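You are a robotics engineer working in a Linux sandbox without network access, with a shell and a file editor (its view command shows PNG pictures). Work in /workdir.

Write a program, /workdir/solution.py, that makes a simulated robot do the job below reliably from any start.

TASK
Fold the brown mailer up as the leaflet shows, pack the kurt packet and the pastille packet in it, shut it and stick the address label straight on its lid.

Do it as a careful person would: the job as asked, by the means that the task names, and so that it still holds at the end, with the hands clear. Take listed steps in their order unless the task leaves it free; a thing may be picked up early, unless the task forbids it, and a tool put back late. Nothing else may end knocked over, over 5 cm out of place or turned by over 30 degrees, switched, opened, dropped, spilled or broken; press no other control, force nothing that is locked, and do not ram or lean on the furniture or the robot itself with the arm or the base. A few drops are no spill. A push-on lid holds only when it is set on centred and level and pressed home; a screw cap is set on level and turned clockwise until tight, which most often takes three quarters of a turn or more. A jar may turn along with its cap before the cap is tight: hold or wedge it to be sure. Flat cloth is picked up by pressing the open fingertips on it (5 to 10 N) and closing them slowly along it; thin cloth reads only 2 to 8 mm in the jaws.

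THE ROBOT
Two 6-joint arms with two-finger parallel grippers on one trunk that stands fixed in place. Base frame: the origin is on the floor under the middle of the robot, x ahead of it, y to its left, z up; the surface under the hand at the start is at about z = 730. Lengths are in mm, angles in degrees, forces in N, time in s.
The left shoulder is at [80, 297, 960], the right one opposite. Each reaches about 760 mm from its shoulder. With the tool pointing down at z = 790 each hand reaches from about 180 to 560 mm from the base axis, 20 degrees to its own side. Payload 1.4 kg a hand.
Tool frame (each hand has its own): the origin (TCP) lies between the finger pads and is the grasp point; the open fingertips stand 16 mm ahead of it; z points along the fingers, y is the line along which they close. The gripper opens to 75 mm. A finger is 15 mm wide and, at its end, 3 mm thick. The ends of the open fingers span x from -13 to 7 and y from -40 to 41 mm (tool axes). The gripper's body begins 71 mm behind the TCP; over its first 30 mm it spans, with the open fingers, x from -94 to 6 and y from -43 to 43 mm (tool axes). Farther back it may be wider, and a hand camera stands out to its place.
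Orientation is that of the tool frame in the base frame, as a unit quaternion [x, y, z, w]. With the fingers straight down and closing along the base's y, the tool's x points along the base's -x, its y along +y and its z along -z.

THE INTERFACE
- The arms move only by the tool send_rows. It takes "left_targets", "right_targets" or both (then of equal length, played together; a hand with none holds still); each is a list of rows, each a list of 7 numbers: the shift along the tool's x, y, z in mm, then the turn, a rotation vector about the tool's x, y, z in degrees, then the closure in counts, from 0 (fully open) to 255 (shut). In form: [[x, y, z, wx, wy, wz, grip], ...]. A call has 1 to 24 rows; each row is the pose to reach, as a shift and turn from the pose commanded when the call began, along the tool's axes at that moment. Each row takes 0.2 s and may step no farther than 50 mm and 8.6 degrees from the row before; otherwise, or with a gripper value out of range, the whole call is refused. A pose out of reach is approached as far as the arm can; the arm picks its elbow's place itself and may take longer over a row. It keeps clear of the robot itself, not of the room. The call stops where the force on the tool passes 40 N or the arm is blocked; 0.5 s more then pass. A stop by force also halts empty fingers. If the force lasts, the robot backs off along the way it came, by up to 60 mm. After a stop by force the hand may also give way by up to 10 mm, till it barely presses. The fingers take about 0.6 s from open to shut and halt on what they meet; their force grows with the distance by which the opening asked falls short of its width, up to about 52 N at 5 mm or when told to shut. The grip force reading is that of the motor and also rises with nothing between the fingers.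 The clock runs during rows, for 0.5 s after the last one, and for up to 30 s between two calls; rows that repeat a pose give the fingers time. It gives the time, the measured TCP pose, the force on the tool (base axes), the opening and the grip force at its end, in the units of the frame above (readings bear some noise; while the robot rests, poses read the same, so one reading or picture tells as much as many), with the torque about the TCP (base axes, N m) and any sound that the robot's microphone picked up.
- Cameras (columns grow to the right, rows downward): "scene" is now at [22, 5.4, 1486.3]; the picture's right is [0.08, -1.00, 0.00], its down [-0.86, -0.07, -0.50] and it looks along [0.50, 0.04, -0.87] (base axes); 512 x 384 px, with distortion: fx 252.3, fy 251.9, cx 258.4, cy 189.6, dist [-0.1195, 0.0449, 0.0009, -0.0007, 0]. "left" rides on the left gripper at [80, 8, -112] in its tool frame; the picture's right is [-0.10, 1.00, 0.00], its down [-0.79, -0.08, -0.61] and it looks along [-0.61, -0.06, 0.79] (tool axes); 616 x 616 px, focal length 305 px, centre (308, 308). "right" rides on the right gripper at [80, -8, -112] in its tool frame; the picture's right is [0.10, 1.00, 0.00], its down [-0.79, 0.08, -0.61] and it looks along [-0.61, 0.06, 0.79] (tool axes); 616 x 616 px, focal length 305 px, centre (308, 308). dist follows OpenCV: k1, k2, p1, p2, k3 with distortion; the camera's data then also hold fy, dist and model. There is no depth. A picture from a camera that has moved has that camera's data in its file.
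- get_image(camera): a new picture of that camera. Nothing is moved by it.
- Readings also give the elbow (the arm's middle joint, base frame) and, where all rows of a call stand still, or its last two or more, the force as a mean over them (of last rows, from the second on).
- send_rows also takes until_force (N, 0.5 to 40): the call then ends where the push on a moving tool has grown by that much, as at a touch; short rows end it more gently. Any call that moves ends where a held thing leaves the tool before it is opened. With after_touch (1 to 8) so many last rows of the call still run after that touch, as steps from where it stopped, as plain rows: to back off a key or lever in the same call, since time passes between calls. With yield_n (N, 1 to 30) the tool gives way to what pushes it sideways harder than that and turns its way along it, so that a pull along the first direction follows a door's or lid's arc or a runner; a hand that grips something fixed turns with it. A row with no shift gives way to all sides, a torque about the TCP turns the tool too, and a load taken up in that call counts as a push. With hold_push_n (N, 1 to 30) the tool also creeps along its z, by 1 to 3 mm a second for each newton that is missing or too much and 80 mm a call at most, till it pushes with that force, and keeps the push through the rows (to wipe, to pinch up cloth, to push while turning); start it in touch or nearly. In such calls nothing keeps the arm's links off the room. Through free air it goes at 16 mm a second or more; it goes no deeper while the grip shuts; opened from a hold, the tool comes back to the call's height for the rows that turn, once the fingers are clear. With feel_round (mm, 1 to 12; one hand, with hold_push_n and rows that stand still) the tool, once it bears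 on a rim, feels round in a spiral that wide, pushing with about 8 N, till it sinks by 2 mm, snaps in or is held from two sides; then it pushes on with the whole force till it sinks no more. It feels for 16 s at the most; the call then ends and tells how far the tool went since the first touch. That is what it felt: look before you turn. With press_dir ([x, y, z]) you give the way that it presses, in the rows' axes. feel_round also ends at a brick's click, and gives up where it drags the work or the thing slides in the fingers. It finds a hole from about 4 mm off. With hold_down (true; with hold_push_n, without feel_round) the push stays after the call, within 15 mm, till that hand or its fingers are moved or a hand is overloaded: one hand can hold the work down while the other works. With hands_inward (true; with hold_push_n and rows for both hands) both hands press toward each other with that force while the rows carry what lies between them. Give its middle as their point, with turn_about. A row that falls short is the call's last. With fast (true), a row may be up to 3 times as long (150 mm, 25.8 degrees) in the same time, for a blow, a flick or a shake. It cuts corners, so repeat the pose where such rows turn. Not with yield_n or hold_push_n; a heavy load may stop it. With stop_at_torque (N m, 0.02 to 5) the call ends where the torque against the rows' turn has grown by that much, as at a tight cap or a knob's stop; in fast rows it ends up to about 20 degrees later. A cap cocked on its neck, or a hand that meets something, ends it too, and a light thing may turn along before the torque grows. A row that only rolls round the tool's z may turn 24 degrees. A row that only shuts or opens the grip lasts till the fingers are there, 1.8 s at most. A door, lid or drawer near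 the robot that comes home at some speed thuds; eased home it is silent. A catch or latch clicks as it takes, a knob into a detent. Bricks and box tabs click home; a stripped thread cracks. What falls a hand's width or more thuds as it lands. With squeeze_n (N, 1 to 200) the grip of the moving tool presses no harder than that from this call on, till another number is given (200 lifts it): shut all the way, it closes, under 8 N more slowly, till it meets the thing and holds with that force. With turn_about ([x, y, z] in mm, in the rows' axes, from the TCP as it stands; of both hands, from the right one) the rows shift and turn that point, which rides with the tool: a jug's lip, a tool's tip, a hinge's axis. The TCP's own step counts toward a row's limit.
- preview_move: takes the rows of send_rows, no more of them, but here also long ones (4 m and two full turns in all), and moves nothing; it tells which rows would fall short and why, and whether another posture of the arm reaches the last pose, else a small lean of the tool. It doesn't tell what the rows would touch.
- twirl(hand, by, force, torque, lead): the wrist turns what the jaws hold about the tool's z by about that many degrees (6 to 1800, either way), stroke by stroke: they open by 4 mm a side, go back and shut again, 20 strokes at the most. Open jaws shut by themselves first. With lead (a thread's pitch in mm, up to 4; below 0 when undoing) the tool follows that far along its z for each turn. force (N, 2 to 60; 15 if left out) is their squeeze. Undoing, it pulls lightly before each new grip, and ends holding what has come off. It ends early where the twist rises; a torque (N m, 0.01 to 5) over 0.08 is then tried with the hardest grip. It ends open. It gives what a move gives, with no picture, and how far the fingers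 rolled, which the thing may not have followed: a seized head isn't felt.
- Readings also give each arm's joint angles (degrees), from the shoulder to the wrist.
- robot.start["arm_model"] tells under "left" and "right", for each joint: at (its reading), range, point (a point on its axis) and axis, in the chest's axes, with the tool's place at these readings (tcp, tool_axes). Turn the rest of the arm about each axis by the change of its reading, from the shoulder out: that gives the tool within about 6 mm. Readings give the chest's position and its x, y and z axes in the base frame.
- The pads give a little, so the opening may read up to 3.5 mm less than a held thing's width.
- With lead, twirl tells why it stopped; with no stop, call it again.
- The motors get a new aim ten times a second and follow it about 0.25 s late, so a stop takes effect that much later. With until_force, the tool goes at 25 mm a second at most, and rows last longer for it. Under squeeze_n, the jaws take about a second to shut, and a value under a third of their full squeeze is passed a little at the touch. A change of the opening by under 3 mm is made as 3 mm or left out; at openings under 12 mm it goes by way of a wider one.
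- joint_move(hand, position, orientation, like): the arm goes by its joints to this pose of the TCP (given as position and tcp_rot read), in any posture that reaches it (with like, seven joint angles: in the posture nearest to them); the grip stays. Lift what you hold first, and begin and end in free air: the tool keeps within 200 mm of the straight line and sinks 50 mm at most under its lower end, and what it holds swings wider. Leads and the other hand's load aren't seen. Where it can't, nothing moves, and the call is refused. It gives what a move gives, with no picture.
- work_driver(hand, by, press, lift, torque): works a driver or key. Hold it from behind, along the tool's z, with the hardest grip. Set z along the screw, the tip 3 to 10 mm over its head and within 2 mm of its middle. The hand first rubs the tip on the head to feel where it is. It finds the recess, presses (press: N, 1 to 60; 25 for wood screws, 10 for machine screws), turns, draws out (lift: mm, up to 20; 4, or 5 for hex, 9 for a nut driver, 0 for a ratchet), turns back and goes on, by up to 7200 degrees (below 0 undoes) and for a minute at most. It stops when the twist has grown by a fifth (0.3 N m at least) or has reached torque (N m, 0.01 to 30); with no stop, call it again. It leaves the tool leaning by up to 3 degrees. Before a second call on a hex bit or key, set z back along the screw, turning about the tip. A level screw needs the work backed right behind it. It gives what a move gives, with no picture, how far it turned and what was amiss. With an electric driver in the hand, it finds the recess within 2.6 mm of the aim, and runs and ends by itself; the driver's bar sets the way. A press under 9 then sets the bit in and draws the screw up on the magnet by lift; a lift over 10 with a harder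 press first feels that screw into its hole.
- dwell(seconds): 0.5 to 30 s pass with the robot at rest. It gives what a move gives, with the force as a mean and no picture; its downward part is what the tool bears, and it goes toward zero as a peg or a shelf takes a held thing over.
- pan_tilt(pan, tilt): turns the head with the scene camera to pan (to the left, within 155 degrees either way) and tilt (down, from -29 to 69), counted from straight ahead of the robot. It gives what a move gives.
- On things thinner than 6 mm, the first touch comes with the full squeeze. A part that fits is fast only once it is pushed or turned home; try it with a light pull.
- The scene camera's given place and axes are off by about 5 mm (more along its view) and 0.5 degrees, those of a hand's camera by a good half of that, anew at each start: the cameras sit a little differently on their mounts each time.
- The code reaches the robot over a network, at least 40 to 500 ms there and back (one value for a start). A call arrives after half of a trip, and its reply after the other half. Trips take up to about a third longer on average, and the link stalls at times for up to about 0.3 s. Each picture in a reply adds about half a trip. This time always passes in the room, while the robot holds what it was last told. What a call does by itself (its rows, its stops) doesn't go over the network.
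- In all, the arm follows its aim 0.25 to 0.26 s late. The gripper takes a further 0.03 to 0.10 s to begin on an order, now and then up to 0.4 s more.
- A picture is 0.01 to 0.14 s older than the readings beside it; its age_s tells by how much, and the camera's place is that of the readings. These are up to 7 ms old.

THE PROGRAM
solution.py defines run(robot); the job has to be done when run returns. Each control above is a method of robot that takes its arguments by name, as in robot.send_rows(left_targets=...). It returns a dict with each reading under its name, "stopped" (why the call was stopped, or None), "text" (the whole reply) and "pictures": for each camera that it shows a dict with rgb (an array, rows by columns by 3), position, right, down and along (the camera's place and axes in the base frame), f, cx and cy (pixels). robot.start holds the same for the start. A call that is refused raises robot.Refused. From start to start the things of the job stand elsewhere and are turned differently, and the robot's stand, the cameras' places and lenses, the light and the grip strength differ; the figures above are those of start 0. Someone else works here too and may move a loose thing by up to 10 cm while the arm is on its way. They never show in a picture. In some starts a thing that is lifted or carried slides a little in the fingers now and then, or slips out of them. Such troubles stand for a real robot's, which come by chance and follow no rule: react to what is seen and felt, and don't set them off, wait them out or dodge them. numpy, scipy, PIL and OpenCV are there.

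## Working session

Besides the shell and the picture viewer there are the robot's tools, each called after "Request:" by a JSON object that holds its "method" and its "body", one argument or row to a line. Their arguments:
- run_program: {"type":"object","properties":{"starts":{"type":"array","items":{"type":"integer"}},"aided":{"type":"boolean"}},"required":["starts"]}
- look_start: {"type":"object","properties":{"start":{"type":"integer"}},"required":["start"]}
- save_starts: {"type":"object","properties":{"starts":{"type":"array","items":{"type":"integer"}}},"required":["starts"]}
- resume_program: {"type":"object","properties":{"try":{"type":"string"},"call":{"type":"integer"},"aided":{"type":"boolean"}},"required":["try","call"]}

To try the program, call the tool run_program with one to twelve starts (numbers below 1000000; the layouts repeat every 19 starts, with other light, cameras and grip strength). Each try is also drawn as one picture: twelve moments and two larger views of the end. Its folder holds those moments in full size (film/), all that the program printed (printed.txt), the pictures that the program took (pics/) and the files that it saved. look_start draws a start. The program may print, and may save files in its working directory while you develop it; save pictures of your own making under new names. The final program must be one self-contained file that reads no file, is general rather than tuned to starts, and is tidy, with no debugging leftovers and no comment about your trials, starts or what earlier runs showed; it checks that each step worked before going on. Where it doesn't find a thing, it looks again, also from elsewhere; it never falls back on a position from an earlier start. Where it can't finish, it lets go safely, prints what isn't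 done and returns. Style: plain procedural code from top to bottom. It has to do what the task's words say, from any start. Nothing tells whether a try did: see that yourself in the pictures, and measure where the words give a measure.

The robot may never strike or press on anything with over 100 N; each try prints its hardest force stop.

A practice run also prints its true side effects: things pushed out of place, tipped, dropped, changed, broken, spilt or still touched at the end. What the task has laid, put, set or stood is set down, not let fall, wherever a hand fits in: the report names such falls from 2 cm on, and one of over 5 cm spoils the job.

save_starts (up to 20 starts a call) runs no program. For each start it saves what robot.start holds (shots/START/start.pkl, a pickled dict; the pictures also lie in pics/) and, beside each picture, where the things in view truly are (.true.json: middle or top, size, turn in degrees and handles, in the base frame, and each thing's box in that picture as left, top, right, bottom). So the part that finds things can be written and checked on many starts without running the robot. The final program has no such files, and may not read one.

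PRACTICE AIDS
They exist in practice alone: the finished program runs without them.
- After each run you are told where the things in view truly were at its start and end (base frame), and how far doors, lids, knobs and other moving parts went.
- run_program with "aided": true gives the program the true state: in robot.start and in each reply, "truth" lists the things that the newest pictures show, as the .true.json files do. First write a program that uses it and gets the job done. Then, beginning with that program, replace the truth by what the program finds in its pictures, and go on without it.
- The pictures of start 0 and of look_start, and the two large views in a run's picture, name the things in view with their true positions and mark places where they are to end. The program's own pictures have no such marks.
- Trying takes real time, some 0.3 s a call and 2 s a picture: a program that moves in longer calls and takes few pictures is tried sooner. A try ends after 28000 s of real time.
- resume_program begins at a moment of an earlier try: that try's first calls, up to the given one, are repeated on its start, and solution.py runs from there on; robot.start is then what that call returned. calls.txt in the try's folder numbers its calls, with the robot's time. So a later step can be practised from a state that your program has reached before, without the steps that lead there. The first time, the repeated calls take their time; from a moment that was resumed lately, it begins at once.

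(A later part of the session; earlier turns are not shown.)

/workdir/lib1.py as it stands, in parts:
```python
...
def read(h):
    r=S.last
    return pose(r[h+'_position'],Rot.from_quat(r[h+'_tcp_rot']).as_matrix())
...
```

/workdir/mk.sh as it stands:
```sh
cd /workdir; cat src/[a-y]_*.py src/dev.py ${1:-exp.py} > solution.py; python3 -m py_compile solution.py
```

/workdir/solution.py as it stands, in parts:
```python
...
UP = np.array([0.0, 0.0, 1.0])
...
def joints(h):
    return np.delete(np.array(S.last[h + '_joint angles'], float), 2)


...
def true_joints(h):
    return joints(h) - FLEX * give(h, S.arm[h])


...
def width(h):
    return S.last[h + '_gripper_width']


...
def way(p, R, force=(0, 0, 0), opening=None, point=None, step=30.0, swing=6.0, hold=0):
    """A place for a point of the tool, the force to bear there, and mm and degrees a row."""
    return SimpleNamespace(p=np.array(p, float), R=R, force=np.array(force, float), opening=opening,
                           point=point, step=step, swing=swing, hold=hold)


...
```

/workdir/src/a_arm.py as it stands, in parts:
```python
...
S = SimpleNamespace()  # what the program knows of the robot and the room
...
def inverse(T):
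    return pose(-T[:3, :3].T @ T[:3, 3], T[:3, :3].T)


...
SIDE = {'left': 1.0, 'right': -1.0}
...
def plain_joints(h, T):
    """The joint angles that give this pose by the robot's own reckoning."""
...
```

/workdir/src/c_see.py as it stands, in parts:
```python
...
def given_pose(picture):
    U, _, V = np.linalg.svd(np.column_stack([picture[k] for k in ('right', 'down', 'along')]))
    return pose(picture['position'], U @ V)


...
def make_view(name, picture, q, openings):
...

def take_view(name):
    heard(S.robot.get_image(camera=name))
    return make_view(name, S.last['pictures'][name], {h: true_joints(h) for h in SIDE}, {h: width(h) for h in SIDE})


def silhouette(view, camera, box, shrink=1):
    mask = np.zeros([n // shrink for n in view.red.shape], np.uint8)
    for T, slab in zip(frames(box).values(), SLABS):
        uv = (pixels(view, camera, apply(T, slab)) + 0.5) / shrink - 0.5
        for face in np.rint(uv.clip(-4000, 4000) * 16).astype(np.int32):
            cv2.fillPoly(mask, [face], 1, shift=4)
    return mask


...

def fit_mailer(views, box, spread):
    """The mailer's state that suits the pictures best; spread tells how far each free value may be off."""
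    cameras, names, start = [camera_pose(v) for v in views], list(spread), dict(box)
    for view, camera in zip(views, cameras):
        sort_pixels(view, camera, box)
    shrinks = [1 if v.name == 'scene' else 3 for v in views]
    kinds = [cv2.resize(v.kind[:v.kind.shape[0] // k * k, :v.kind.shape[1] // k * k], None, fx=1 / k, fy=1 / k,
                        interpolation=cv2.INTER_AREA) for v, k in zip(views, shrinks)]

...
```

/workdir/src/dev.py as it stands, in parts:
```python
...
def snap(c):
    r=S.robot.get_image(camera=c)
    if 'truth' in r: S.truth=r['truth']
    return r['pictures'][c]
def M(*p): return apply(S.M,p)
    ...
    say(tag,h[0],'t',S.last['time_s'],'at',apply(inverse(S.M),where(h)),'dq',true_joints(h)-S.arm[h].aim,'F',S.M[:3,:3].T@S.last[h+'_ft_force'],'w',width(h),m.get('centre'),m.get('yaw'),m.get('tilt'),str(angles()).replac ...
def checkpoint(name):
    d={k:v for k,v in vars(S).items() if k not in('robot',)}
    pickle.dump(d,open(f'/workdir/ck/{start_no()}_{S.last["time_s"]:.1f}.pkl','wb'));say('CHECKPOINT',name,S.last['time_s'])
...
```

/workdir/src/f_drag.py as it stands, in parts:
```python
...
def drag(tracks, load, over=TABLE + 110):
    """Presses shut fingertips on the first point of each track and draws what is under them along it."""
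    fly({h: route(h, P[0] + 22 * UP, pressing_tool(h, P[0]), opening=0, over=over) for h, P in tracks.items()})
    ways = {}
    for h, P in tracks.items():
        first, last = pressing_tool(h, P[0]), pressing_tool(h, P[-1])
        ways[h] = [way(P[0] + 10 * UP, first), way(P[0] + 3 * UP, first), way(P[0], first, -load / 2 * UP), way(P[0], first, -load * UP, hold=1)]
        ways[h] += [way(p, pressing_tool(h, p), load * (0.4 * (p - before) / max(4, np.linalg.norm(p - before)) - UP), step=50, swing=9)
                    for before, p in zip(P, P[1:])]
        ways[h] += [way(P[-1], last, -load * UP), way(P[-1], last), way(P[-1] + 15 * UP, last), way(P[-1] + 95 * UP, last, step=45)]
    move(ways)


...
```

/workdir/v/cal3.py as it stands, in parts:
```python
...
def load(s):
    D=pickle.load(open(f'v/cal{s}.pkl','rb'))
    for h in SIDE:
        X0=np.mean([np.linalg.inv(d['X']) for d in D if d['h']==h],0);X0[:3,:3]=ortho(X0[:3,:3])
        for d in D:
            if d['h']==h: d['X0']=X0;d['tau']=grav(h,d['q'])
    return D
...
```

Request:
{"method": "run_program", "body": {
  "starts": [60,79,98,117],
  "aided": true
}}

```text
start 60: the program crashed; ended at 3 s after 2 calls; force stops 0; side effects: none; picture: runs/023_start60/film.png
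truly, at the start (base frame, mm): brown mailer middle [503.0, -78.0, 731.0], turned 48.0 degrees; kurt packet middle [394.0, 370.0, 740.0], turned 1.0 degrees; brown mailer inside top [500.0, -76.0, 733.0], turned 48.0 degrees; pastille packet middle [515.0, 479.0, 739.0], turned -69.0 degrees; address label middle [405.0, -359.0, 805.0], turned -104.0 degrees; brown mailer left back ear middle [350.0, -106.0, 731.0], turned to 0.0 degrees (shut 90.0, open 0.0); brown mailer left lid wing middle [288.0, -31.0, 731.0], turned to 0.0 degrees (shut 90.0, open 0.0); brown mailer tuck flap middle [297.0, 111.0, 731.0], turned to -0.0 degrees (shut 90.0, open 0.0); brown mailer left outer wall middle [416.0, -174.0, 731.0], turned to 0.0 degrees (shut 90.0, open 0.0); brown mailer left wall top middle [392.0, -200.0, 731.0], turned to 0.0 degrees (shut 90.0, open 0.0); brown mailer left inner wall middle [369.0, -225.0, 731.0], turned to 0.0 degrees (shut 90.0, open 0.0); brown mailer back wall middle [433.0, -14.0, 731.0], turned to -0.0 degrees (shut 90.0, open 0.0); brown mailer lid middle [364.0, 50.0, 731.0], turned to -0.0 degrees (shut 90.0, open 0.0); brown mailer right lid wing middle [437.0, 132.0, 731.0], turned to 0.0 degrees (shut 90.0, open 0.0); brown mailer left front ear middle [489.0, -233.0, 731.0], turned to -0.0 degrees (shut 90.0, open 0.0); brown mailer right back ear middle [517.0, 77.0, 731.0], turned to 0.0 degrees (shut 90.0, open 0.0)
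truly, at the end (base frame, mm): brown mailer middle [503.0, -78.0, 731.0], turned 48.0 degrees; kurt packet middle [394.0, 370.0, 740.0], turned 1.0 degrees; brown mailer inside top [500.0, -76.0, 733.0], turned 48.0 degrees; pastille packet middle [515.0, 479.0, 739.0], turned -69.0 degrees; address label middle [405.0, -359.0, 805.0], turned -104.0 degrees; label feeder middle [437.0, -367.0, 767.0], turned -104.0 degrees; brown mailer left inner wall middle [369.0, -225.0, 731.0], turned to 0.0 degrees (shut 90.0, open 0.0)
truly, parts that move: brown mailer left back ear turns from 90 (shut) to 0 (open) degrees: 0 at the start, 0 to 0 on the way, 0 at the end; brown mailer left lid wing turns from 90 (shut) to 0 (open) degrees: 0 at the start, 0 to 0 on the way, 0 at the end; brown mailer tuck flap turns from 90 (shut) to 0 (open) degrees: -0 at the start, -0 to -0 on the way, -0 at the end; brown mailer left outer wall turns from 90 (shut) to 0 (open) degrees: 0 at the start, 0 to 0 on the way, 0 at the end; brown mailer left wall top turns from 90 (shut) to 0 (open) degrees: 0 at the start, 0 to 0 on the way, 0 at the end; brown mailer left inner wall turns from 90 (shut) to 0 (open) degrees: 0 at the start, 0 to 0 on the way, 0 at the end; brown mailer back wall turns from 90 (shut) to 0 (open) degrees: -0 at the start, -0 to -0 on the way, -0 at the end; brown mailer lid turns from 90 (shut) to 0 (open) degrees: -0 at the start, -0 to -0 on the way, -0 at the end
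Traceback (most recent call last):
  File "solution.py", line 1233, in run
    try: work()
         ~~~~^^
  File "solution.py", line 1217, in work
    view=find_and_calibrate()
  File "solution.py", line 721, in find_and_calibrate
    views = [take_view('scene')]
             ~~~~~~~~~^^^^^^^^^
  File "solution.py", line 505, in take_view
    heard(S.robot.get_image(camera=name))
    ~~~~~^^^^^^^^^^^^^^^^^^^^^^^^^^^^^^^^
  File "solution.py", line 356, in heard
    note(reply)
    ~~~~^^^^^^^
  File "solution.py", line 1146, in note
    if extra: say('  TEXT',r['time_s'],[e[:230] for e in extra])
                           ~^^^^^^^^^^
KeyError: 'time_s'

start 79: the program crashed; ended at 3 s after 2 calls; force stops 0; side effects: none; picture: runs/023_start79/film.png
truly, at the start (base frame, mm): brown mailer middle [503.0, -78.0, 731.0], turned 48.0 degrees; kurt packet middle [394.0, 370.0, 740.0], turned 1.0 degrees; brown mailer inside top [500.0, -76.0, 733.0], turned 48.0 degrees; pastille packet middle [515.0, 479.0, 739.0], turned -69.0 degrees; address label middle [405.0, -359.0, 805.0], turned -104.0 degrees; brown mailer tuck flap middle [297.0, 110.0, 731.0], turned to -0.0 degrees (shut 90.0, open 0.0); label feeder middle [437.0, -367.0, 767.0], turned -104.0 degrees; brown mailer lid middle [364.0, 50.0, 731.0], turned to -0.0 degrees (shut 90.0, open 0.0); brown mailer right lid wing middle [437.0, 132.0, 731.0], turned to 0.0 degrees (shut 90.0, open 0.0); brown mailer left lid wing middle [288.0, -31.0, 731.0], turned to 0.0 degrees (shut 90.0, open 0.0); brown mailer left inner wall middle [369.0, -225.0, 731.0], turned to 0.0 degrees (shut 90.0, open 0.0); brown mailer back wall middle [433.0, -14.0, 731.0], turned to -0.0 degrees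 (shut 90.0, open 0.0); brown mailer right back ear middle [517.0, 76.0, 731.0], turned to 0.0 degrees (shut 90.0, open 0.0); brown mailer left wall top middle [392.0, -200.0, 731.0], turned to 0.0 degrees (shut 90.0, open 0.0); brown mailer left back ear middle [350.0, -106.0, 731.0], turned to 0.0 degrees (shut 90.0, open 0.0); brown mailer left front ear middle [489.0, -233.0, 731.0], turned to -0.0 degrees (shut 90.0, open 0.0)
truly, at the end (base frame, mm): brown mailer middle [503.0, -78.0, 731.0], turned 48.0 degrees; kurt packet middle [394.0, 370.0, 740.0], turned 1.0 degrees; brown mailer inside top [500.0, -76.0, 733.0], turned 48.0 degrees; pastille packet middle [515.0, 479.0, 739.0], turned -69.0 degrees; address label middle [405.0, -359.0, 805.0], turned -104.0 degrees; label feeder middle [437.0, -367.0, 767.0], turned -104.0 degrees; brown mailer left inner wall middle [369.0, -225.0, 731.0], turned to 0.0 degrees (shut 90.0, open 0.0)
truly, parts that move: brown mailer tuck flap turns from 90 (shut) to 0 (open) degrees: -0 at the start, -0 to -0 on the way, -0 at the end; brown mailer lid turns from 90 (shut) to 0 (open) degrees: -0 at the start, -0 to -0 on the way, -0 at the end; brown mailer right lid wing turns from 90 (shut) to 0 (open) degrees: 0 at the start, 0 to 0 on the way, 0 at the end; brown mailer left lid wing turns from 90 (shut) to 0 (open) degrees: 0 at the start, 0 to 0 on the way, 0 at the end; brown mailer left inner wall turns from 90 (shut) to 0 (open) degrees: 0 at the start, 0 to 0 on the way, 0 at the end; brown mailer back wall turns from 90 (shut) to 0 (open) degrees: -0 at the start, -0 to -0 on the way, -0 at the end; brown mailer right back ear turns from 90 (shut) to 0 (open) degrees: 0 at the start, 0 to 0 on the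 way, 0 at the end; brown mailer left wall top turns from 90 (shut) to 0 (open) degrees: 0 at the start, 0 to 0 on the way, 0 at the end
Traceback (most recent call last):
  File "solution.py", line 1233, in run
    try: work()
         ~~~~^^
  File "solution.py", line 1217, in work
    view=find_and_calibrate()
  File "solution.py", line 721, in find_and_calibrate
    views = [take_view('scene')]
             ~~~~~~~~~^^^^^^^^^
  File "solution.py", line 505, in take_view
    heard(S.robot.get_image(camera=name))
    ~~~~~^^^^^^^^^^^^^^^^^^^^^^^^^^^^^^^^
  File "solution.py", line 356, in heard
    note(reply)
    ~~~~^^^^^^^
  File "solution.py", line 1146, in note
    if extra: say('  TEXT',r['time_s'],[e[:230] for e in extra])
                           ~^^^^^^^^^^
KeyError: 'time_s'

start 98: the program crashed; ended at 3 s after 2 calls; force stops 0; side effects: none; picture: runs/023_start98/film.png
truly, at the start (base frame, mm): brown mailer middle [503.0, -78.0, 731.0], turned 48.0 degrees; kurt packet middle [394.0, 370.0, 740.0], turned 1.0 degrees; brown mailer inside top [500.0, -76.0, 733.0], turned 48.0 degrees; pastille packet middle [515.0, 479.0, 739.0], turned -69.0 degrees; address label middle [405.0, -359.0, 805.0], turned -104.0 degrees; brown mailer tuck flap middle [297.0, 110.0, 731.0], turned to -0.0 degrees (shut 90.0, open 0.0); brown mailer right lid wing middle [437.0, 132.0, 731.0], turned to 0.0 degrees (shut 90.0, open 0.0); brown mailer left back ear middle [350.0, -106.0, 731.0], turned to 0.0 degrees (shut 90.0, open 0.0); brown mailer lid middle [364.0, 50.0, 731.0], turned to -0.0 degrees (shut 90.0, open 0.0); brown mailer left lid wing middle [288.0, -31.0, 731.0], turned to 0.0 degrees (shut 90.0, open 0.0); brown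 mailer left wall top middle [392.0, -200.0, 731.0], turned to 0.0 degrees (shut 90.0, open 0.0); brown mailer left inner wall middle [369.0, -225.0, 731.0], turned to 0.0 degrees (shut 90.0, open 0.0); brown mailer left outer wall middle [415.0, -174.0, 731.0], turned to 0.0 degrees (shut 90.0, open 0.0); brown mailer back wall middle [433.0, -14.0, 731.0], turned to -0.0 degrees (shut 90.0, open 0.0); brown mailer right back ear middle [517.0, 76.0, 731.0], turned to 0.0 degrees (shut 90.0, open 0.0); brown mailer left front ear middle [489.0, -233.0, 731.0], turned to -0.0 degrees (shut 90.0, open 0.0)
truly, at the end (base frame, mm): brown mailer middle [503.0, -78.0, 731.0], turned 48.0 degrees; kurt packet middle [394.0, 370.0, 740.0], turned 1.0 degrees; brown mailer inside top [500.0, -76.0, 733.0], turned 48.0 degrees; pastille packet middle [515.0, 479.0, 739.0], turned -69.0 degrees; address label middle [405.0, -359.0, 805.0], turned -104.0 degrees; label feeder middle [437.0, -367.0, 767.0], turned -104.0 degrees; brown mailer left inner wall middle [369.0, -225.0, 731.0], turned to 0.0 degrees (shut 90.0, open 0.0)
truly, parts that move: brown mailer tuck flap turns from 90 (shut) to 0 (open) degrees: -0 at the start, -0 to -0 on the way, -0 at the end; brown mailer right lid wing turns from 90 (shut) to 0 (open) degrees: 0 at the start, 0 to 0 on the way, 0 at the end; brown mailer left back ear turns from 90 (shut) to 0 (open) degrees: 0 at the start, 0 to 0 on the way, 0 at the end; brown mailer lid turns from 90 (shut) to 0 (open) degrees: -0 at the start, -0 to -0 on the way, -0 at the end; brown mailer left lid wing turns from 90 (shut) to 0 (open) degrees: 0 at the start, 0 to 0 on the way, 0 at the end; brown mailer left wall top turns from 90 (shut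) to 0 (open) degrees: 0 at the start, 0 to 0 on the way, 0 at the end; brown mailer left inner wall turns from 90 (shut) to 0 (open) degrees: 0 at the start, 0 to 0 on the way, 0 at the end; brown mailer left outer wall turns from 90 (shut) to 0 (open) degrees: 0 at the start, 0 to 0 on the way, 0 at the end
Traceback (most recent call last):
  File "solution.py", line 1233, in run
    try: work()
         ~~~~^^
  File "solution.py", line 1217, in work
    view=find_and_calibrate()
  File "solution.py", line 721, in find_and_calibrate
    views = [take_view('scene')]
             ~~~~~~~~~^^^^^^^^^
  File "solution.py", line 505, in take_view
    heard(S.robot.get_image(camera=name))
    ~~~~~^^^^^^^^^^^^^^^^^^^^^^^^^^^^^^^^
  File "solution.py", line 356, in heard
    note(reply)
    ~~~~^^^^^^^
  File "solution.py", line 1146, in note
    if extra: say('  TEXT',r['time_s'],[e[:230] for e in extra])
                           ~^^^^^^^^^^
KeyError: 'time_s'

start 117: the program crashed; ended at 3 s after 2 calls; force stops 0; side effects: none; picture: runs/023_start117/film.png
truly, at the start (base frame, mm): brown mailer middle [503.0, -78.0, 731.0], turned 48.0 degrees; kurt packet middle [394.0, 370.0, 740.0], turned 1.0 degrees; brown mailer inside top [500.0, -76.0, 733.0], turned 48.0 degrees; pastille packet middle [515.0, 479.0, 739.0], turned -69.0 degrees; address label middle [405.0, -359.0, 805.0], turned -104.0 degrees; label feeder middle [437.0, -367.0, 767.0], turned -104.0 degrees; brown mailer tuck flap middle [297.0, 111.0, 731.0], turned to -0.0 degrees (shut 90.0, open 0.0); brown mailer lid middle [364.0, 50.0, 731.0], turned to -0.0 degrees (shut 90.0, open 0.0); brown mailer right lid wing middle [437.0, 132.0, 731.0], turned to 0.0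 degrees (shut 90.0, open 0.0); brown mailer left lid wing middle [288.0, -31.0, 731.0], turned to 0.0 degrees (shut 90.0, open 0.0); brown mailer back wall middle [433.0, -14.0, 731.0], turned to -0.0 degrees (shut 90.0, open 0.0); brown mailer right back ear middle [517.0, 77.0, 731.0], turned to 0.0 degrees (shut 90.0, open 0.0); brown mailer left inner wall middle [369.0, -225.0, 731.0], turned to 0.0 degrees (shut 90.0, open 0.0); brown mailer left back ear middle [350.0, -106.0, 731.0], turned to 0.0 degrees (shut 90.0, open 0.0); brown mailer left front ear middle [489.0, -233.0, 731.0], turned to -0.0 degrees (shut 90.0, open 0.0); brown mailer left wall top middle [392.0, -200.0, 731.0], turned to 0.0 degrees (shut 90.0, open 0.0)
truly, at the end (base frame, mm): brown mailer middle [503.0, -78.0, 731.0], turned 48.0 degrees; kurt packet middle [394.0, 370.0, 740.0], turned 1.0 degrees; brown mailer inside top [500.0, -76.0, 733.0], turned 48.0 degrees; pastille packet middle [515.0, 479.0, 739.0], turned -69.0 degrees; address label middle [405.0, -359.0, 805.0], turned -104.0 degrees; label feeder middle [437.0, -367.0, 767.0], turned -104.0 degrees; brown mailer left inner wall middle [369.0, -225.0, 731.0], turned to 0.0 degrees (shut 90.0, open 0.0)
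truly, parts that move: brown mailer tuck flap turns from 90 (shut) to 0 (open) degrees: -0 at the start, -0 to -0 on the way, -0 at the end; brown mailer lid turns from 90 (shut) to 0 (open) degrees: -0 at the start, -0 to -0 on the way, -0 at the end; brown mailer right lid wing turns from 90 (shut) to 0 (open) degrees: 0 at the start, 0 to 0 on the way, 0 at the end; brown mailer left lid wing turns from 90 (shut) to 0 (open) degrees: 0 at the start, 0 to 0 on the way, 0 at the end; brown mailer back wall turns from 90 (shut) to 0 (open) degrees: -0 at the start, -0 to -0 on the way, -0 at the end; brown mailer right back ear turns from 90 (shut) to 0 (open) degrees: 0 at the start, 0 to 0 on the way, 0 at the end; brown mailer left inner wall turns from 90 (shut) to 0 (open) degrees: 0 at the start, 0 to 0 on the way, 0 at the end; brown mailer left back ear turns from 90 (shut) to 0 (open) degrees: 0 at the start, 0 to 0 on the way, 0 at the end
Traceback (most recent call last):
  File "solution.py", line 1233, in run
    try: work()
         ~~~~^^
  File "solution.py", line 1217, in work
    view=find_and_calibrate()
  File "solution.py", line 721, in find_and_calibrate
    views = [take_view('scene')]
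             ~~~~~~~~~^^^^^^^^^
  File "solution.py", line 505, in take_view
    heard(S.robot.get_image(camera=name))
    ~~~~~^^^^^^^^^^^^^^^^^^^^^^^^^^^^^^^^
  File "solution.py", line 356, in heard
    note(reply)
    ~~~~^^^^^^^
  File "solution.py", line 1146, in note
    if extra: say('  TEXT',r['time_s'],[e[:230] for e in extra])
                           ~^^^^^^^^^^
KeyError: 'time_s'
```

```bash
cd /workdir; for d in $(ls -d runs/023_*); do echo == $d; cut -c1-230 $d/log.txt | head -60; done
```

```text
== runs/023_start117
== runs/023_start60
== runs/023_start79
== runs/023_start98cut: runs/023_start117/log.txt: No such file or directory
cut: runs/023_start60/log.txt: No such file or directory
cut: runs/023_start79/log.txt: No such file or directory
cut: runs/023_start98/log.txt: No such file or directory
```

Request:
{"method": "resume_program", "body": {
  "try": "runs/022_start29",
  "call": 71,
  "aided": true
}}

```text
start 29: the program crashed; ended at 108 s after 1 calls; force stops 0; side effects: none; picture: runs/024_start29/film.png
truly, at the start (base frame, mm): brown mailer middle [356.0, 103.0, 731.0], turned -91.0 degrees; kurt packet middle [402.0, 444.0, 740.0], turned -34.0 degrees; brown mailer inside top [360.0, 103.0, 733.0], turned -91.0 degrees; pastille packet middle [514.0, 293.0, 739.0], turned 78.0 degrees; address label middle [439.0, -247.0, 805.0], turned -73.0 degrees; brown mailer left inner wall middle [360.0, 302.0, 731.0], turned to 0.0 degrees (shut 90.0, open 0.0); brown mailer right front ear middle [259.0, -19.0, 731.0], turned to -0.0 degrees (shut 90.0, open 0.0); brown mailer left wall top middle [359.0, 268.0, 731.0], turned to 0.0 degrees (shut 90.0, open 0.0); brown mailer left outer wall middle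 [359.0, 233.0, 731.0], turned to 0.0 degrees (shut 90.0, open 0.0); brown mailer right outer wall middle [353.0, -27.0, 731.0], turned to 0.0 degrees (shut 90.0, open 0.0); brown mailer front wall middle [260.0, 105.0, 731.0], turned to 0.0 degrees (shut 90.0, open 0.0); brown mailer right wall top middle [352.0, -62.0, 731.0], turned to 0.0 degrees (shut 90.0, open 0.0); brown mailer left front ear middle [264.0, 228.0, 731.0], turned to -0.0 degrees (shut 90.0, open 0.0); brown mailer right inner wall middle [351.0, -96.0, 731.0], turned to 0.0 degrees (shut 90.0, open 0.0); brown mailer left back ear middle [453.0, 224.0, 731.0], turned to 0.0 degrees (shut 90.0, open 0.0); brown mailer right back ear middle [447.0, -23.0, 731.0], turned to 0.0 degrees (shut 90.0, open 0.0)
truly, at the end (base frame, mm): brown mailer middle [389.0, 48.0, 732.0], turned -8.0 degrees; kurt packet middle [409.0, 480.0, 740.0], turned -32.0 degrees; brown mailer inside top [390.0, 52.0, 733.0], turned -8.0 degrees; pastille packet middle [523.0, 433.0, 739.0], turned 87.0 degrees; address label middle [439.0, -247.0, 805.0], turned -73.0 degrees; brown mailer front wall middle [375.0, -47.0, 732.0], turned to 0.1 degrees (shut 90.0, open 0.0); brown mailer right lid wing middle [526.0, 220.0, 732.0], turned to 0.6 degrees (shut 90.0, open 0.0); brown mailer lid middle [416.0, 235.0, 731.0], turned to 0.0 degrees (shut 90.0, open 0.0); brown mailer tuck flap middle [429.0, 324.0, 732.0], turned to 0.1 degrees (shut 90.0, open 0.0); brown mailer left front ear middle [253.0, -28.0, 732.0], turned to 0.3 degrees (shut 90.0, open 0.0); brown mailer left outer wall middle [260.0, 66.0, 732.0], turned to 0.0 degrees (shut 90.0, open 0.0); brown mailer back wall middle [403.0, 142.0, 732.0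], turned to -0.0 degrees (shut 90.0, open 0.0); brown mailer right back ear middle [525.0, 123.0, 732.0], turned to 0.3 degrees (shut 90.0, open 0.0); brown mailer right front ear middle [498.0, -63.0, 732.0], turned to 0.2 degrees (shut 90.0, open 0.0); brown mailer left wall top middle [226.0, 72.0, 732.0], turned to -0.0 degrees (shut 90.0, open 0.0); brown mailer right outer wall middle [518.0, 29.0, 732.0], turned to 0.0 degrees (shut 90.0, open 0.0)
truly, parts that move: brown mailer left inner wall turns from 90 (shut) to 0 (open) degrees: 0 at the start, 0 to 0 on the way, -0 at the end; brown mailer right front ear turns from 90 (shut) to 0 (open) degrees: -0 at the start, -0 to 0.2 on the way, 0.2 at the end; brown mailer left wall top turns from 90 (shut) to 0 (open) degrees: 0 at the start, 0 to 0 on the way, -0 at the end; brown mailer left outer wall turns from 90 (shut) to 0 (open) degrees: 0 at the start, 0 to 0 on the way, 0 at the end; brown mailer right outer wall turns from 90 (shut) to 0 (open) degrees: 0 at the start, 0 to 0.1 on the way, 0 at the end; brown mailer front wall turns from 90 (shut) to 0 (open) degrees: 0 at the start, 0 to 0.1 on the way, 0.1 at the end; brown mailer right wall top turns from 90 (shut) to 0 (open) degrees: 0 at the start, 0 to 0.3 on the way, 0.2 at the end; brown mailer left front ear turns from 90 (shut) to 0 (open) degrees: -0 at the start, -0 to 0.3 on the way, 0.3 at the end
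Traceback (most recent call last):
  File "solution.py", line 1233, in run
    try: work()
         ~~~~^^
  File "solution.py", line 1226, in work
    look({'x': 15, 'y': 15, 'yaw': 7})
    ~~~~^^^^^^^^^^^^^^^^^^^^^^^^^^^^^^
  File "solution.py", line 837, in look
    views = [take_view(name) for name in cameras]
             ~~~~~~~~~^^^^^^
  File "solution.py", line 505, in take_view
    heard(S.robot.get_image(camera=name))
    ~~~~~^^^^^^^^^^^^^^^^^^^^^^^^^^^^^^^^
  File "solution.py", line 356, in heard
    note(reply)
    ~~~~^^^^^^^
  File "solution.py", line 1146, in note
    if extra: say('  TEXT',r['time_s'],[e[:230] for e in extra])
                           ~^^^^^^^^^^
KeyError: 'time_s'
```

```bash
cd /workdir; for d in $(ls -d runs/024_*); do echo == $d; cut -c1-230 $d/log.txt | head -60; done
```

```text
== runs/024_start29
RESTORED /workdir/ck/29_107.0.pkl 107.9
```

```bash
cd /workdir && cat v/load.py; cat > v/t7.py <<'E'
exec(open('/workdir/v/load.py').read())
for r,i in (('29',5),('29',7),('29',8),('29',9),('22',6),('22',7),('22',8)):
    views,S.err,S.mount,box,t,spread=pickle.load(open(f'runs/022_start{r}/look{i:02d}.pkl','rb'))
    for v in views:
        if v.name in SIDE:
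            print(r,i,v.name,np.round(plain_joints(v.name,v.given@inverse(S.mount[v.name]))-v.q[v.name],2).tolist())
E
python3 v/t7.py
```

```text
import os,glob,sys;os.chdir('/workdir')
for _f in sorted(glob.glob('src/[a-y]_*.py'))+['src/dev.py']: exec(compile(open(_f).read(),_f,'exec'))
say=print
29 5 left [0.09, 0.17, -0.4, 2.51, 0.08, -0.02]
29 5 right [-0.06, 0.1, -0.11, 2.27, 0.01, -0.13]
29 7 left [0.1, 0.09, -0.36, 2.36, 0.11, -0.02]
29 7 right [-0.08, -0.02, -0.04, 2.09, 0.01, -0.14]
29 8 left [0.15, -0.07, -0.15, 0.99, 0.14, -0.23]
29 9 left [0.21, -0.27, -0.17, 0.25, 0.07, 0.17]
29 9 right [0.04, -0.02, 0.14, 0.18, 0.28, -0.16]
22 6 left [0.07, -0.02, -0.13, 1.89, -0.02, -0.05]
22 6 right [-0.08, 0.03, -0.11, 2.01, -0.08, -0.08]
22 7 left [0.0, -0.36, -0.1, 0.05, -0.34, -0.48]
22 8 left [0.1, -0.31, -0.15, 0.09, -0.03, 0.12]
22 8 right [0.06, 0.06, -0.06, 0.28, 0.6, -0.2]
```

```bash
cd /workdir && python3 - <<'E'
s=open('src/c_see.py').read()
i=s.index('def take_view');j=s.index('def silhouette')
s=s[:i]+'''def take_view(name):
    picture, q = get_picture(name), {h: true_joints(h) for h in SIDE}
    if name in SIDE:
        q[name] += plain_joints(name, given_pose(picture) @ inverse(S.mount[name])) - joints(name)
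    return make_view(name, picture, q, {h: width(h) for h in SIDE})


'''+s[j:]
open('src/c_see.py','w').write(s)
open('src/dev.py','a').write("def get_picture(name): return snap(name)\n")
s=open('src/f_drag.py').read()
s=s.replace("way(P[-1] + 95 * UP, last, step=45)]","way(P[-1] + 95 * UP, last, step=45, hold=2)]")
open('src/f_drag.py','w').write(s)
E
sh mk.sh
cat > v/mock.py <<'E'
# smoke test: runs solution.py against an ideal robot that shows stale pictures; catches crashes only
import sys,pickle,numpy as np,os,copy
start=sys.argv[1];t0=float(sys.argv[2]) if len(sys.argv)>2 else 0
os.makedirs(f'/tmp/mock_start{start}',exist_ok=True);os.chdir(f'/tmp/mock_start{start}');os.system('rm -f log.txt')
G={};exec(compile(open('/workdir/solution.py').read(),'solution.py','exec'),G);S=G['S']
class R:
    class Refused(Exception): pass
    def __init__(s):
        s.start=pickle.load(open(f'/workdir/shots/{int(start)%19}/start.pkl','rb'));s.start['time_s']=t0;s.start.setdefault('truth',[]);s.t=t0;s.n=0;s.pics=0;s.T=None
    def reply(s):
        r=dict(s.start);r.update(text='',stopped=None,time_s=round(s.t,1));s.n+=1
        for h,T in s.T.items():
            r[h+'_joint angles']=np.insert(G['plain_joints'](h,T),2,0).tolist();r[h+'_gripper_width']=s.w[h]
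        return r
    def init(s):
        if s.T is None: s.T={h:S.arm[h].sent for h in G['SIDE']};s.w={h:S.arm[h].opening for h in G['SIDE']}
    def send_rows(s,left_targets=None,right_targets=None,**o):
        s.init()
        for h,rows in(('left',left_targets),('right',right_targets)):
            if rows:
                assert len(rows)<=24;r=np.array(rows[-1],float);s.T[h]=s.T[h]@G['pose'](r[:3],G['turn'](r[3:6]));s.w[h]=max(3,75*(1-r[6]/255));n=len(rows)
        s.t+=.2*n+.7;return s.reply()
    def get_image(s,camera):
        s.init();s.t+=.15;s.pics+=1;p=dict(s.start['pictures'][camera])
        if camera!='scene':
            C=s.T[camera]@S.mount[camera];p.update(position=C[:3,3],right=C[:3,0],down=C[:3,1],along=C[:3,2])
        return {'pictures':{camera:p}}
    def joint_move(s,**k): s.t+=1.2;return s.reply()
    def dwell(s,seconds): s.init();s.t+=seconds;return s.reply()
    def pan_tilt(s,**k): s.t+=1;return s.reply()
def fit(views,box,spread): return dict(box),{n:0.5 for n in spread},1.0
G['fit_mailer_real']=G['fit_mailer']
if t0: G['fit_mailer']=fit
G['calibrate']=lambda views,box:(box,[1])
G['checkpoint']=lambda name:None
r=R();G['run'](r);print('mock ok: %.0f s, %d calls, %d pictures'%(r.t-t0,r.n,r.pics));os.system('grep -a "beyond\|GAVE" log.txt | head -%s'%os.environ.get('N',8))
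E
python3 v/mock.py 60 2>&1 | tail -5; python3 v/mock.py 29 107.9 2>&1 | tail
```

```text
/workdir/v/mock.py:36: SyntaxWarning: invalid escape sequence '\|'
  r=R();G['run'](r);print('mock ok: %.0f s, %d calls, %d pictures'%(r.t-t0,r.n,r.pics));os.system('grep -a "beyond\|GAVE" log.txt | head -%s'%os.environ.get('N',8))
mock ok: 33 s, 16 calls, 16 pictures
/workdir/v/mock.py:36: SyntaxWarning: invalid escape sequence '\|'
  r=R();G['run'](r);print('mock ok: %.0f s, %d calls, %d pictures'%(r.t-t0,r.n,r.pics));os.system('grep -a "beyond\|GAVE" log.txt | head -%s'%os.environ.get('N',8))
mock ok: 43 s, 28 calls, 8 pictures
```

```bash
cd /workdir && sed -i 's/grep -a "beyond\\|GAVE"/grep -aE "beyond|GAVE"/' v/mock.py
```

```text
(no output)
```

Request:
{"method": "run_program", "body": {
  "starts": [60,98,117],
  "aided": true
}}

```text
start 60: the program ran to its end; ended at 37 s after 32 calls; force stops 0; side effects: none; picture: runs/025_start60/film.png
truly, at the start (base frame, mm): brown mailer middle [503.0, -78.0, 731.0], turned 48.0 degrees; kurt packet middle [394.0, 370.0, 740.0], turned 1.0 degrees; brown mailer inside top [500.0, -76.0, 733.0], turned 48.0 degrees; pastille packet middle [515.0, 479.0, 739.0], turned -69.0 degrees; address label middle [405.0, -359.0, 805.0], turned -104.0 degrees; brown mailer left back ear middle [350.0, -106.0, 731.0], turned to 0.0 degrees (shut 90.0, open 0.0); brown mailer left lid wing middle [288.0, -31.0, 731.0], turned to 0.0 degrees (shut 90.0, open 0.0); brown mailer tuck flap middle [297.0, 111.0, 731.0], turned to -0.0 degrees (shut 90.0, open 0.0); brown mailer left outer wall middle [416.0, -174.0, 731.0], turned to 0.0 degrees (shut 90.0, open 0.0); brown mailer left wall top middle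 [392.0, -200.0, 731.0], turned to 0.0 degrees (shut 90.0, open 0.0); brown mailer left inner wall middle [369.0, -225.0, 731.0], turned to 0.0 degrees (shut 90.0, open 0.0); brown mailer back wall middle [433.0, -14.0, 731.0], turned to -0.0 degrees (shut 90.0, open 0.0); brown mailer lid middle [364.0, 50.0, 731.0], turned to -0.0 degrees (shut 90.0, open 0.0); brown mailer right lid wing middle [437.0, 132.0, 731.0], turned to 0.0 degrees (shut 90.0, open 0.0); brown mailer left front ear middle [489.0, -233.0, 731.0], turned to -0.0 degrees (shut 90.0, open 0.0); brown mailer right back ear middle [517.0, 77.0, 731.0], turned to 0.0 degrees (shut 90.0, open 0.0)
truly, at the end (base frame, mm): brown mailer middle [458.0, -35.0, 732.0], turned 18.0 degrees; kurt packet middle [394.0, 370.0, 740.0], turned 1.0 degrees; brown mailer inside top [457.0, -31.0, 733.0], turned 18.0 degrees; pastille packet middle [515.0, 479.0, 739.0], turned -69.0 degrees; address label middle [405.0, -359.0, 805.0], turned -104.0 degrees; brown mailer right lid wing middle [506.0, 181.0, 732.0], turned to 0.5 degrees (shut 90.0, open 0.0); brown mailer left outer wall middle [335.0, -74.0, 732.0], turned to 0.0 degrees (shut 90.0, open 0.0); brown mailer left back ear middle [312.0, 17.0, 732.0], turned to 0.3 degrees (shut 90.0, open 0.0); brown mailer lid middle [401.0, 146.0, 731.0], turned to 0.0 degrees (shut 90.0, open 0.0); brown mailer left wall top middle [301.0, -85.0, 732.0], turned to -0.0 degrees (shut 90.0, open 0.0); brown mailer back wall middle [429.0, 56.0, 732.0], turned to -0.0 degrees (shut 90.0, open 0.0); brown mailer tuck flap middle [373.0, 232.0, 732.0], turned to 0.2 degrees (shut 90.0, open 0.0); brown mailer left inner wall middle [269.0, -96.0, 731.0], turned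 to -0.0 degrees (shut 90.0, open 0.0); brown mailer right back ear middle [547.0, 93.0, 732.0], turned to 0.4 degrees (shut 90.0, open 0.0); brown mailer left front ear middle [370.0, -162.0, 732.0], turned to 0.0 degrees (shut 90.0, open 0.0); brown mailer front wall middle [488.0, -126.0, 732.0], turned to 0.2 degrees (shut 90.0, open 0.0)
truly, parts that move: brown mailer left back ear turns from 90 (shut) to 0 (open) degrees: 0 at the start, 0 to 0.3 on the way, 0.3 at the end; brown mailer left lid wing turns from 90 (shut) to 0 (open) degrees: 0 at the start, 0 to 0 on the way, 0 at the end; brown mailer tuck flap turns from 90 (shut) to 0 (open) degrees: -0 at the start, -0 to 0.2 on the way, 0.2 at the end; brown mailer left outer wall turns from 90 (shut) to 0 (open) degrees: 0 at the start, 0 to 0.1 on the way, 0 at the end; brown mailer left wall top turns from 90 (shut) to 0 (open) degrees: 0 at the start, 0 to 0 on the way, -0 at the end; brown mailer left inner wall turns from 90 (shut) to 0 (open) degrees: 0 at the start, 0 to 0 on the way, -0 at the end; brown mailer back wall turns from 90 (shut) to 0 (open) degrees: -0 at the start, -0 to -0 on the way, -0 at the end; brown mailer lid turns from 90 (shut) to 0 (open) degrees: -0 at the start, -0 to -0 on the way, 0 at the end

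start 98: the program ran to its end; ended at 32 s after 25 calls; force stops 1, the hardest at 40 N; side effects: kp box lid is still touched; picture: runs/025_start98/film.png
truly, at the start (base frame, mm): brown mailer middle [503.0, -78.0, 731.0], turned 48.0 degrees; kurt packet middle [394.0, 370.0, 740.0], turned 1.0 degrees; brown mailer inside top [500.0, -76.0, 733.0], turned 48.0 degrees; pastille packet middle [515.0, 479.0, 739.0], turned -69.0 degrees; address label middle [405.0, -359.0, 805.0], turned -104.0 degrees; brown mailer tuck flap middle [297.0, 110.0, 731.0], turned to -0.0 degrees (shut 90.0, open 0.0); brown mailer right lid wing middle [437.0, 132.0, 731.0], turned to 0.0 degrees (shut 90.0, open 0.0); brown mailer left back ear middle [350.0, -106.0, 731.0], turned to 0.0 degrees (shut 90.0, open 0.0); brown mailer lid middle [364.0, 50.0, 731.0], turned to -0.0 degrees (shut 90.0, open 0.0); brown mailer left lid wing middle [288.0, -31.0, 731.0], turned to 0.0 degrees (shut 90.0, open 0.0); brown mailer left wall top middle [392.0, -200.0, 731.0], turned to 0.0 degrees (shut 90.0, open 0.0); brown mailer left inner wall middle [369.0, -225.0, 731.0], turned to 0.0 degrees (shut 90.0, open 0.0); brown mailer left outer wall middle [415.0, -174.0, 731.0], turned to 0.0 degrees (shut 90.0, open 0.0); brown mailer back wall middle [433.0, -14.0, 731.0], turned to -0.0 degrees (shut 90.0, open 0.0); brown mailer right back ear middle [517.0, 76.0, 731.0], turned to 0.0 degrees (shut 90.0, open 0.0); brown mailer left front ear middle [489.0, -233.0, 731.0], turned to -0.0 degrees (shut 90.0, open 0.0)
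truly, at the end (base frame, mm): brown mailer middle [503.0, -78.0, 732.0], turned 48.0 degrees; kurt packet middle [394.0, 370.0, 740.0], turned 1.0 degrees; brown mailer inside top [500.0, -76.0, 733.0], turned 48.0 degrees; address label middle [405.0, -359.0, 805.0], turned -104.0 degrees; brown mailer right lid wing middle [437.0, 132.0, 732.0], turned to 0.1 degrees (shut 90.0, open 0.0); brown mailer lid middle [364.0, 49.0, 731.0], turned to -0.0 degrees (shut 90.0, open 0.0); brown mailer front wall middle [574.0, -143.0, 732.0], turned to 0.0 degrees (shut 90.0, open 0.0); brown mailer tuck flap middle [297.0, 110.0, 732.0], turned to 0.1 degrees (shut 90.0, open 0.0); brown mailer left outer wall middle [415.0, -174.0, 732.0], turned to 0.0 degrees (shut 90.0, open 0.0); brown mailer left front ear middle [489.0, -233.0, 732.0], turned to 0.0 degrees (shut 90.0, open 0.0); brown mailer back wall middle [433.0, -14.0, 732.0], turned to -0.0 degrees (shut 90.0, open 0.0); brown mailer left wall top middle [392.0, -200.0, 732.0], turned to -0.0 degrees (shut 90.0, open 0.0); brown mailer right back ear middle [517.0, 76.0, 732.0], turned to 0.0 degrees (shut 90.0, open 0.0); brown mailer left back ear middle [350.0, -106.0, 732.0], turned to 0.0 degrees (shut 90.0, open 0.0); brown mailer left inner wall middle [369.0, -225.0, 732.0], turned to -0.0 degrees (shut 90.0, open 0.0); brown mailer right outer wall middle [591.0, 17.0, 732.0], turned to 0.0 degrees (shut 90.0, open 0.0)
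truly, parts that move: brown mailer tuck flap turns from 90 (shut) to 0 (open) degrees: -0 at the start, -0 to 0.1 on the way, 0.1 at the end; brown mailer right lid wing turns from 90 (shut) to 0 (open) degrees: 0 at the start, 0 to 0.1 on the way, 0.1 at the end; brown mailer left back ear turns from 90 (shut) to 0 (open) degrees: 0 at the start, 0 to 0 on the way, 0 at the end; brown mailer lid turns from 90 (shut) to 0 (open) degrees: -0 at the start, -0 to -0 on the way, -0 at the end; brown mailer left lid wing turns from 90 (shut) to 0 (open) degrees: 0 at the start, 0 to 0 on the way, 0 at the end; brown mailer left wall top turns from 90 (shut) to 0 (open) degrees: 0 at the start, 0 to 0 on the way, -0 at the end; brown mailer left inner wall turns from 90 (shut) to 0 (open) degrees: 0 at the start, 0 to 0 on the way, -0 at the end; brown mailer left outer wall turns from 90 (shut) to 0 (open) degrees: 0 at the start, 0 to 0 on the way, 0 at the end

start 117: the program ran to its end; ended at 40 s after 27 calls; force stops 0; side effects: none; picture: runs/025_start117/film.png
truly, at the start (base frame, mm): brown mailer middle [503.0, -78.0, 731.0], turned 48.0 degrees; kurt packet middle [394.0, 370.0, 740.0], turned 1.0 degrees; brown mailer inside top [500.0, -76.0, 733.0], turned 48.0 degrees; pastille packet middle [515.0, 479.0, 739.0], turned -69.0 degrees; address label middle [405.0, -359.0, 805.0], turned -104.0 degrees; label feeder middle [437.0, -367.0, 767.0], turned -104.0 degrees; brown mailer tuck flap middle [297.0, 111.0, 731.0], turned to -0.0 degrees (shut 90.0, open 0.0); brown mailer lid middle [364.0, 50.0, 731.0], turned to -0.0 degrees (shut 90.0, open 0.0); brown mailer right lid wing middle [437.0, 132.0, 731.0], turned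 to 0.0 degrees (shut 90.0, open 0.0); brown mailer left lid wing middle [288.0, -31.0, 731.0], turned to 0.0 degrees (shut 90.0, open 0.0); brown mailer back wall middle [433.0, -14.0, 731.0], turned to -0.0 degrees (shut 90.0, open 0.0); brown mailer right back ear middle [517.0, 77.0, 731.0], turned to 0.0 degrees (shut 90.0, open 0.0); brown mailer left inner wall middle [369.0, -225.0, 731.0], turned to 0.0 degrees (shut 90.0, open 0.0); brown mailer left back ear middle [350.0, -106.0, 731.0], turned to 0.0 degrees (shut 90.0, open 0.0); brown mailer left front ear middle [489.0, -233.0, 731.0], turned to -0.0 degrees (shut 90.0, open 0.0); brown mailer left wall top middle [392.0, -200.0, 731.0], turned to 0.0 degrees (shut 90.0, open 0.0)
truly, at the end (base frame, mm): brown mailer middle [447.0, -37.0, 731.0], turned 14.0 degrees; kurt packet middle [394.0, 370.0, 740.0], turned 1.0 degrees; brown mailer inside top [446.0, -33.0, 733.0], turned 14.0 degrees; pastille packet middle [515.0, 479.0, 739.0], turned -69.0 degrees; address label middle [405.0, -359.0, 805.0], turned -104.0 degrees; brown mailer right lid wing middle [509.0, 175.0, 732.0], turned to 0.2 degrees (shut 90.0, open 0.0); brown mailer left outer wall middle [321.0, -68.0, 732.0], turned to 0.0 degrees (shut 90.0, open 0.0); brown mailer left wall top middle [287.0, -76.0, 732.0], turned to 0.0 degrees (shut 90.0, open 0.0); brown mailer left back ear middle [305.0, 25.0, 732.0], turned to 0.1 degrees (shut 90.0, open 0.0); brown mailer lid middle [402.0, 147.0, 731.0], turned to 0.0 degrees (shut 90.0, open 0.0); brown mailer back wall middle [424.0, 56.0, 731.0], turned to 0.0 degrees (shut 90.0, open 0.0); brown mailer right back ear middle [545.0, 85.0, 732.0], turned to 0.3 degrees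 (shut 90.0, open 0.0); brown mailer left front ear middle [350.0, -158.0, 732.0], turned to 0.0 degrees (shut 90.0, open 0.0); brown mailer left inner wall middle [254.0, -84.0, 732.0], turned to -0.0 degrees (shut 90.0, open 0.0); brown mailer tuck flap middle [380.0, 235.0, 732.0], turned to 0.1 degrees (shut 90.0, open 0.0); brown mailer front wall middle [470.0, -129.0, 732.0], turned to 0.1 degrees (shut 90.0, open 0.0)
truly, parts that move: brown mailer tuck flap turns from 90 (shut) to 0 (open) degrees: -0 at the start, -0 to 0.1 on the way, 0.1 at the end; brown mailer lid turns from 90 (shut) to 0 (open) degrees: -0 at the start, -0 to -0 on the way, 0 at the end; brown mailer right lid wing turns from 90 (shut) to 0 (open) degrees: 0 at the start, 0 to 0.2 on the way, 0.2 at the end; brown mailer left lid wing turns from 90 (shut) to 0 (open) degrees: 0 at the start, 0 to 0 on the way, 0 at the end; brown mailer back wall turns from 90 (shut) to 0 (open) degrees: -0 at the start, -0 to -0 on the way, 0 at the end; brown mailer right back ear turns from 90 (shut) to 0 (open) degrees: 0 at the start, 0 to 0.3 on the way, 0.3 at the end; brown mailer left inner wall turns from 90 (shut) to 0 (open) degrees: 0 at the start, 0 to 0 on the way, -0 at the end; brown mailer left back ear turns from 90 (shut) to 0 (open) degrees: 0 at the start, 0 to 0.1 on the way, 0.1 at the end
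```

```bash
cd /workdir; for d in $(ls -d runs/025_*); do echo == $d; cut -c1-230 $d/log.txt | head -60; done
```

```text
== runs/025_start117
shares [0.8, 0.88, 0.96, 0.91, 0.76, 0.93, 0.95, 0.85, 0.98, 0.79, 0.86, 0.83, 0.88, 0.69, 0.79]
variant 3 plan [410. -15.  -4.] {'left': (array([388.6, 107.5, 733. ]), array([484.5, 190.3, 733. ]), 10), 'right': (array([ 498.5, -128.1,  733. ]), array([368. , -42.1, 733. ]), 10)}
     row24 l on[ 81 214   2] off[-5  0 -1] F[-8  1  7] r on[-58  -1   7] off[12  0  4] F[9 1 3] [467.0, -48.0, 731.0] 24.0
     row48 l on[ 96 206 109] off[ 6 -4 11] F[ 2 -2 -2] r on[-71  11 107] off[ 7 -2  9] F[ 0 -1 -2] [447.0, -37.0, 731.0] 14.0
      l on[ 96 206 109] off[ 6 -4 11] F[ 2 -2 -2] r on[-71  11 107] off[ 7 -2  9] F[ 0 -1 -2] [447.0, -37.0, 731.0] 14.0
== runs/025_start60
shares [0.81, 0.95, 0.96, 0.86, 0.7, 0.98, 0.99, 0.87, 0.95, 0.84, 0.85, 0.52, 0.71, 0.78, 0.88]
variant 0 plan [410. -15.  -4.] {'left': (array([373.2,  90.6, 733. ]), array([464.6, 191.7, 733. ]), 10), 'right': (array([ 497.8, -129.6,  733. ]), array([368. , -42.1, 733. ]), 10)}
     row3 l on[ 37 213   5] off[-4  1  2] F[-1  2  9] r on[-44 -31   6] off[-1 -2  3] F[-1  0  8] [503.0, -78.0, 731.0] 48.0
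     row6 l on[ 40 213   5] off[-7 -6  2] F[ 0 -7 10] r on[-42 -28   8] off[ 5 -2  5] F[11  0  7] [503.0, -78.0, 731.0] 48.0
     row9 l on[ 53 215   4] off[-7 -6  1] F[-6 -1 11] r on[-53 -12   9] off[12  0  6] F[9 1 3] [488.0, -60.0, 731.0] 36.0
     row12 l on[ 61 214   4] off[-6 -4  1] F[-9  0 10] r on[-67   4   9] off[13  0  6] F[8 1 4] [468.0, -42.0, 731.0] 23.0
     row15 l on[ 66 212   4] off[-8 -4  1] F[-7  0  9] r on[-72  14  10] off[18 -2  7] F[7 1 4] [459.0, -35.0, 731.0] 18.0
     row18 l on[ 87 200 109] off[ 15 -10  11] F[ 0 -2 -2] r on[-71  23 107] off[15  7  9] F[ 0 -1 -1] [458.0, -35.0, 732.0] 18.0
     row21 l on[ 78 206 108] off[ 5 -7 10] F[ 0 -2 -2] r on[-81  19 106] off[7 0 8] F[ 0  0 -3] [458.0, -35.0, 732.0] 18.0
      l on[ 78 206 108] off[ 5 -7 10] F[ 0 -2 -2] r on[-81  19 106] off[7 0 8] F[ 0  0 -3] [458.0, -35.0, 732.0] 18.0
== runs/025_start98
shares [0.81, 0.92, 0.84, 0.95, 0.72, 0.98, 0.93, 0.97, 0.89, 0.72, 0.83, 0.78, 0.71, 0.78, 0.71]
variant 2 plan [410. -15.  -4.] {'left': (array([385.9, 111.6, 733. ]), array([484.5, 190.3, 733. ]), 9), 'right': (array([ 495.3, -124.2,  733. ]), array([368. , -42.1, 733. ]), 9)}
  TEXT 32.0 ['stopped in row 5 (right hand): the force on the tool passed its limit at 40 N (the readings are from after the stop); the commanded pose is now the measured one']
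     row24 l on[ 62 218   5] off[0 0 0] F[0 0 2] r on[-41 -24   5] off[0 0 0] F[ 0 -1  0] [503.0, -78.0, 732.0] 48.0
GAVE UP an arm met something
```

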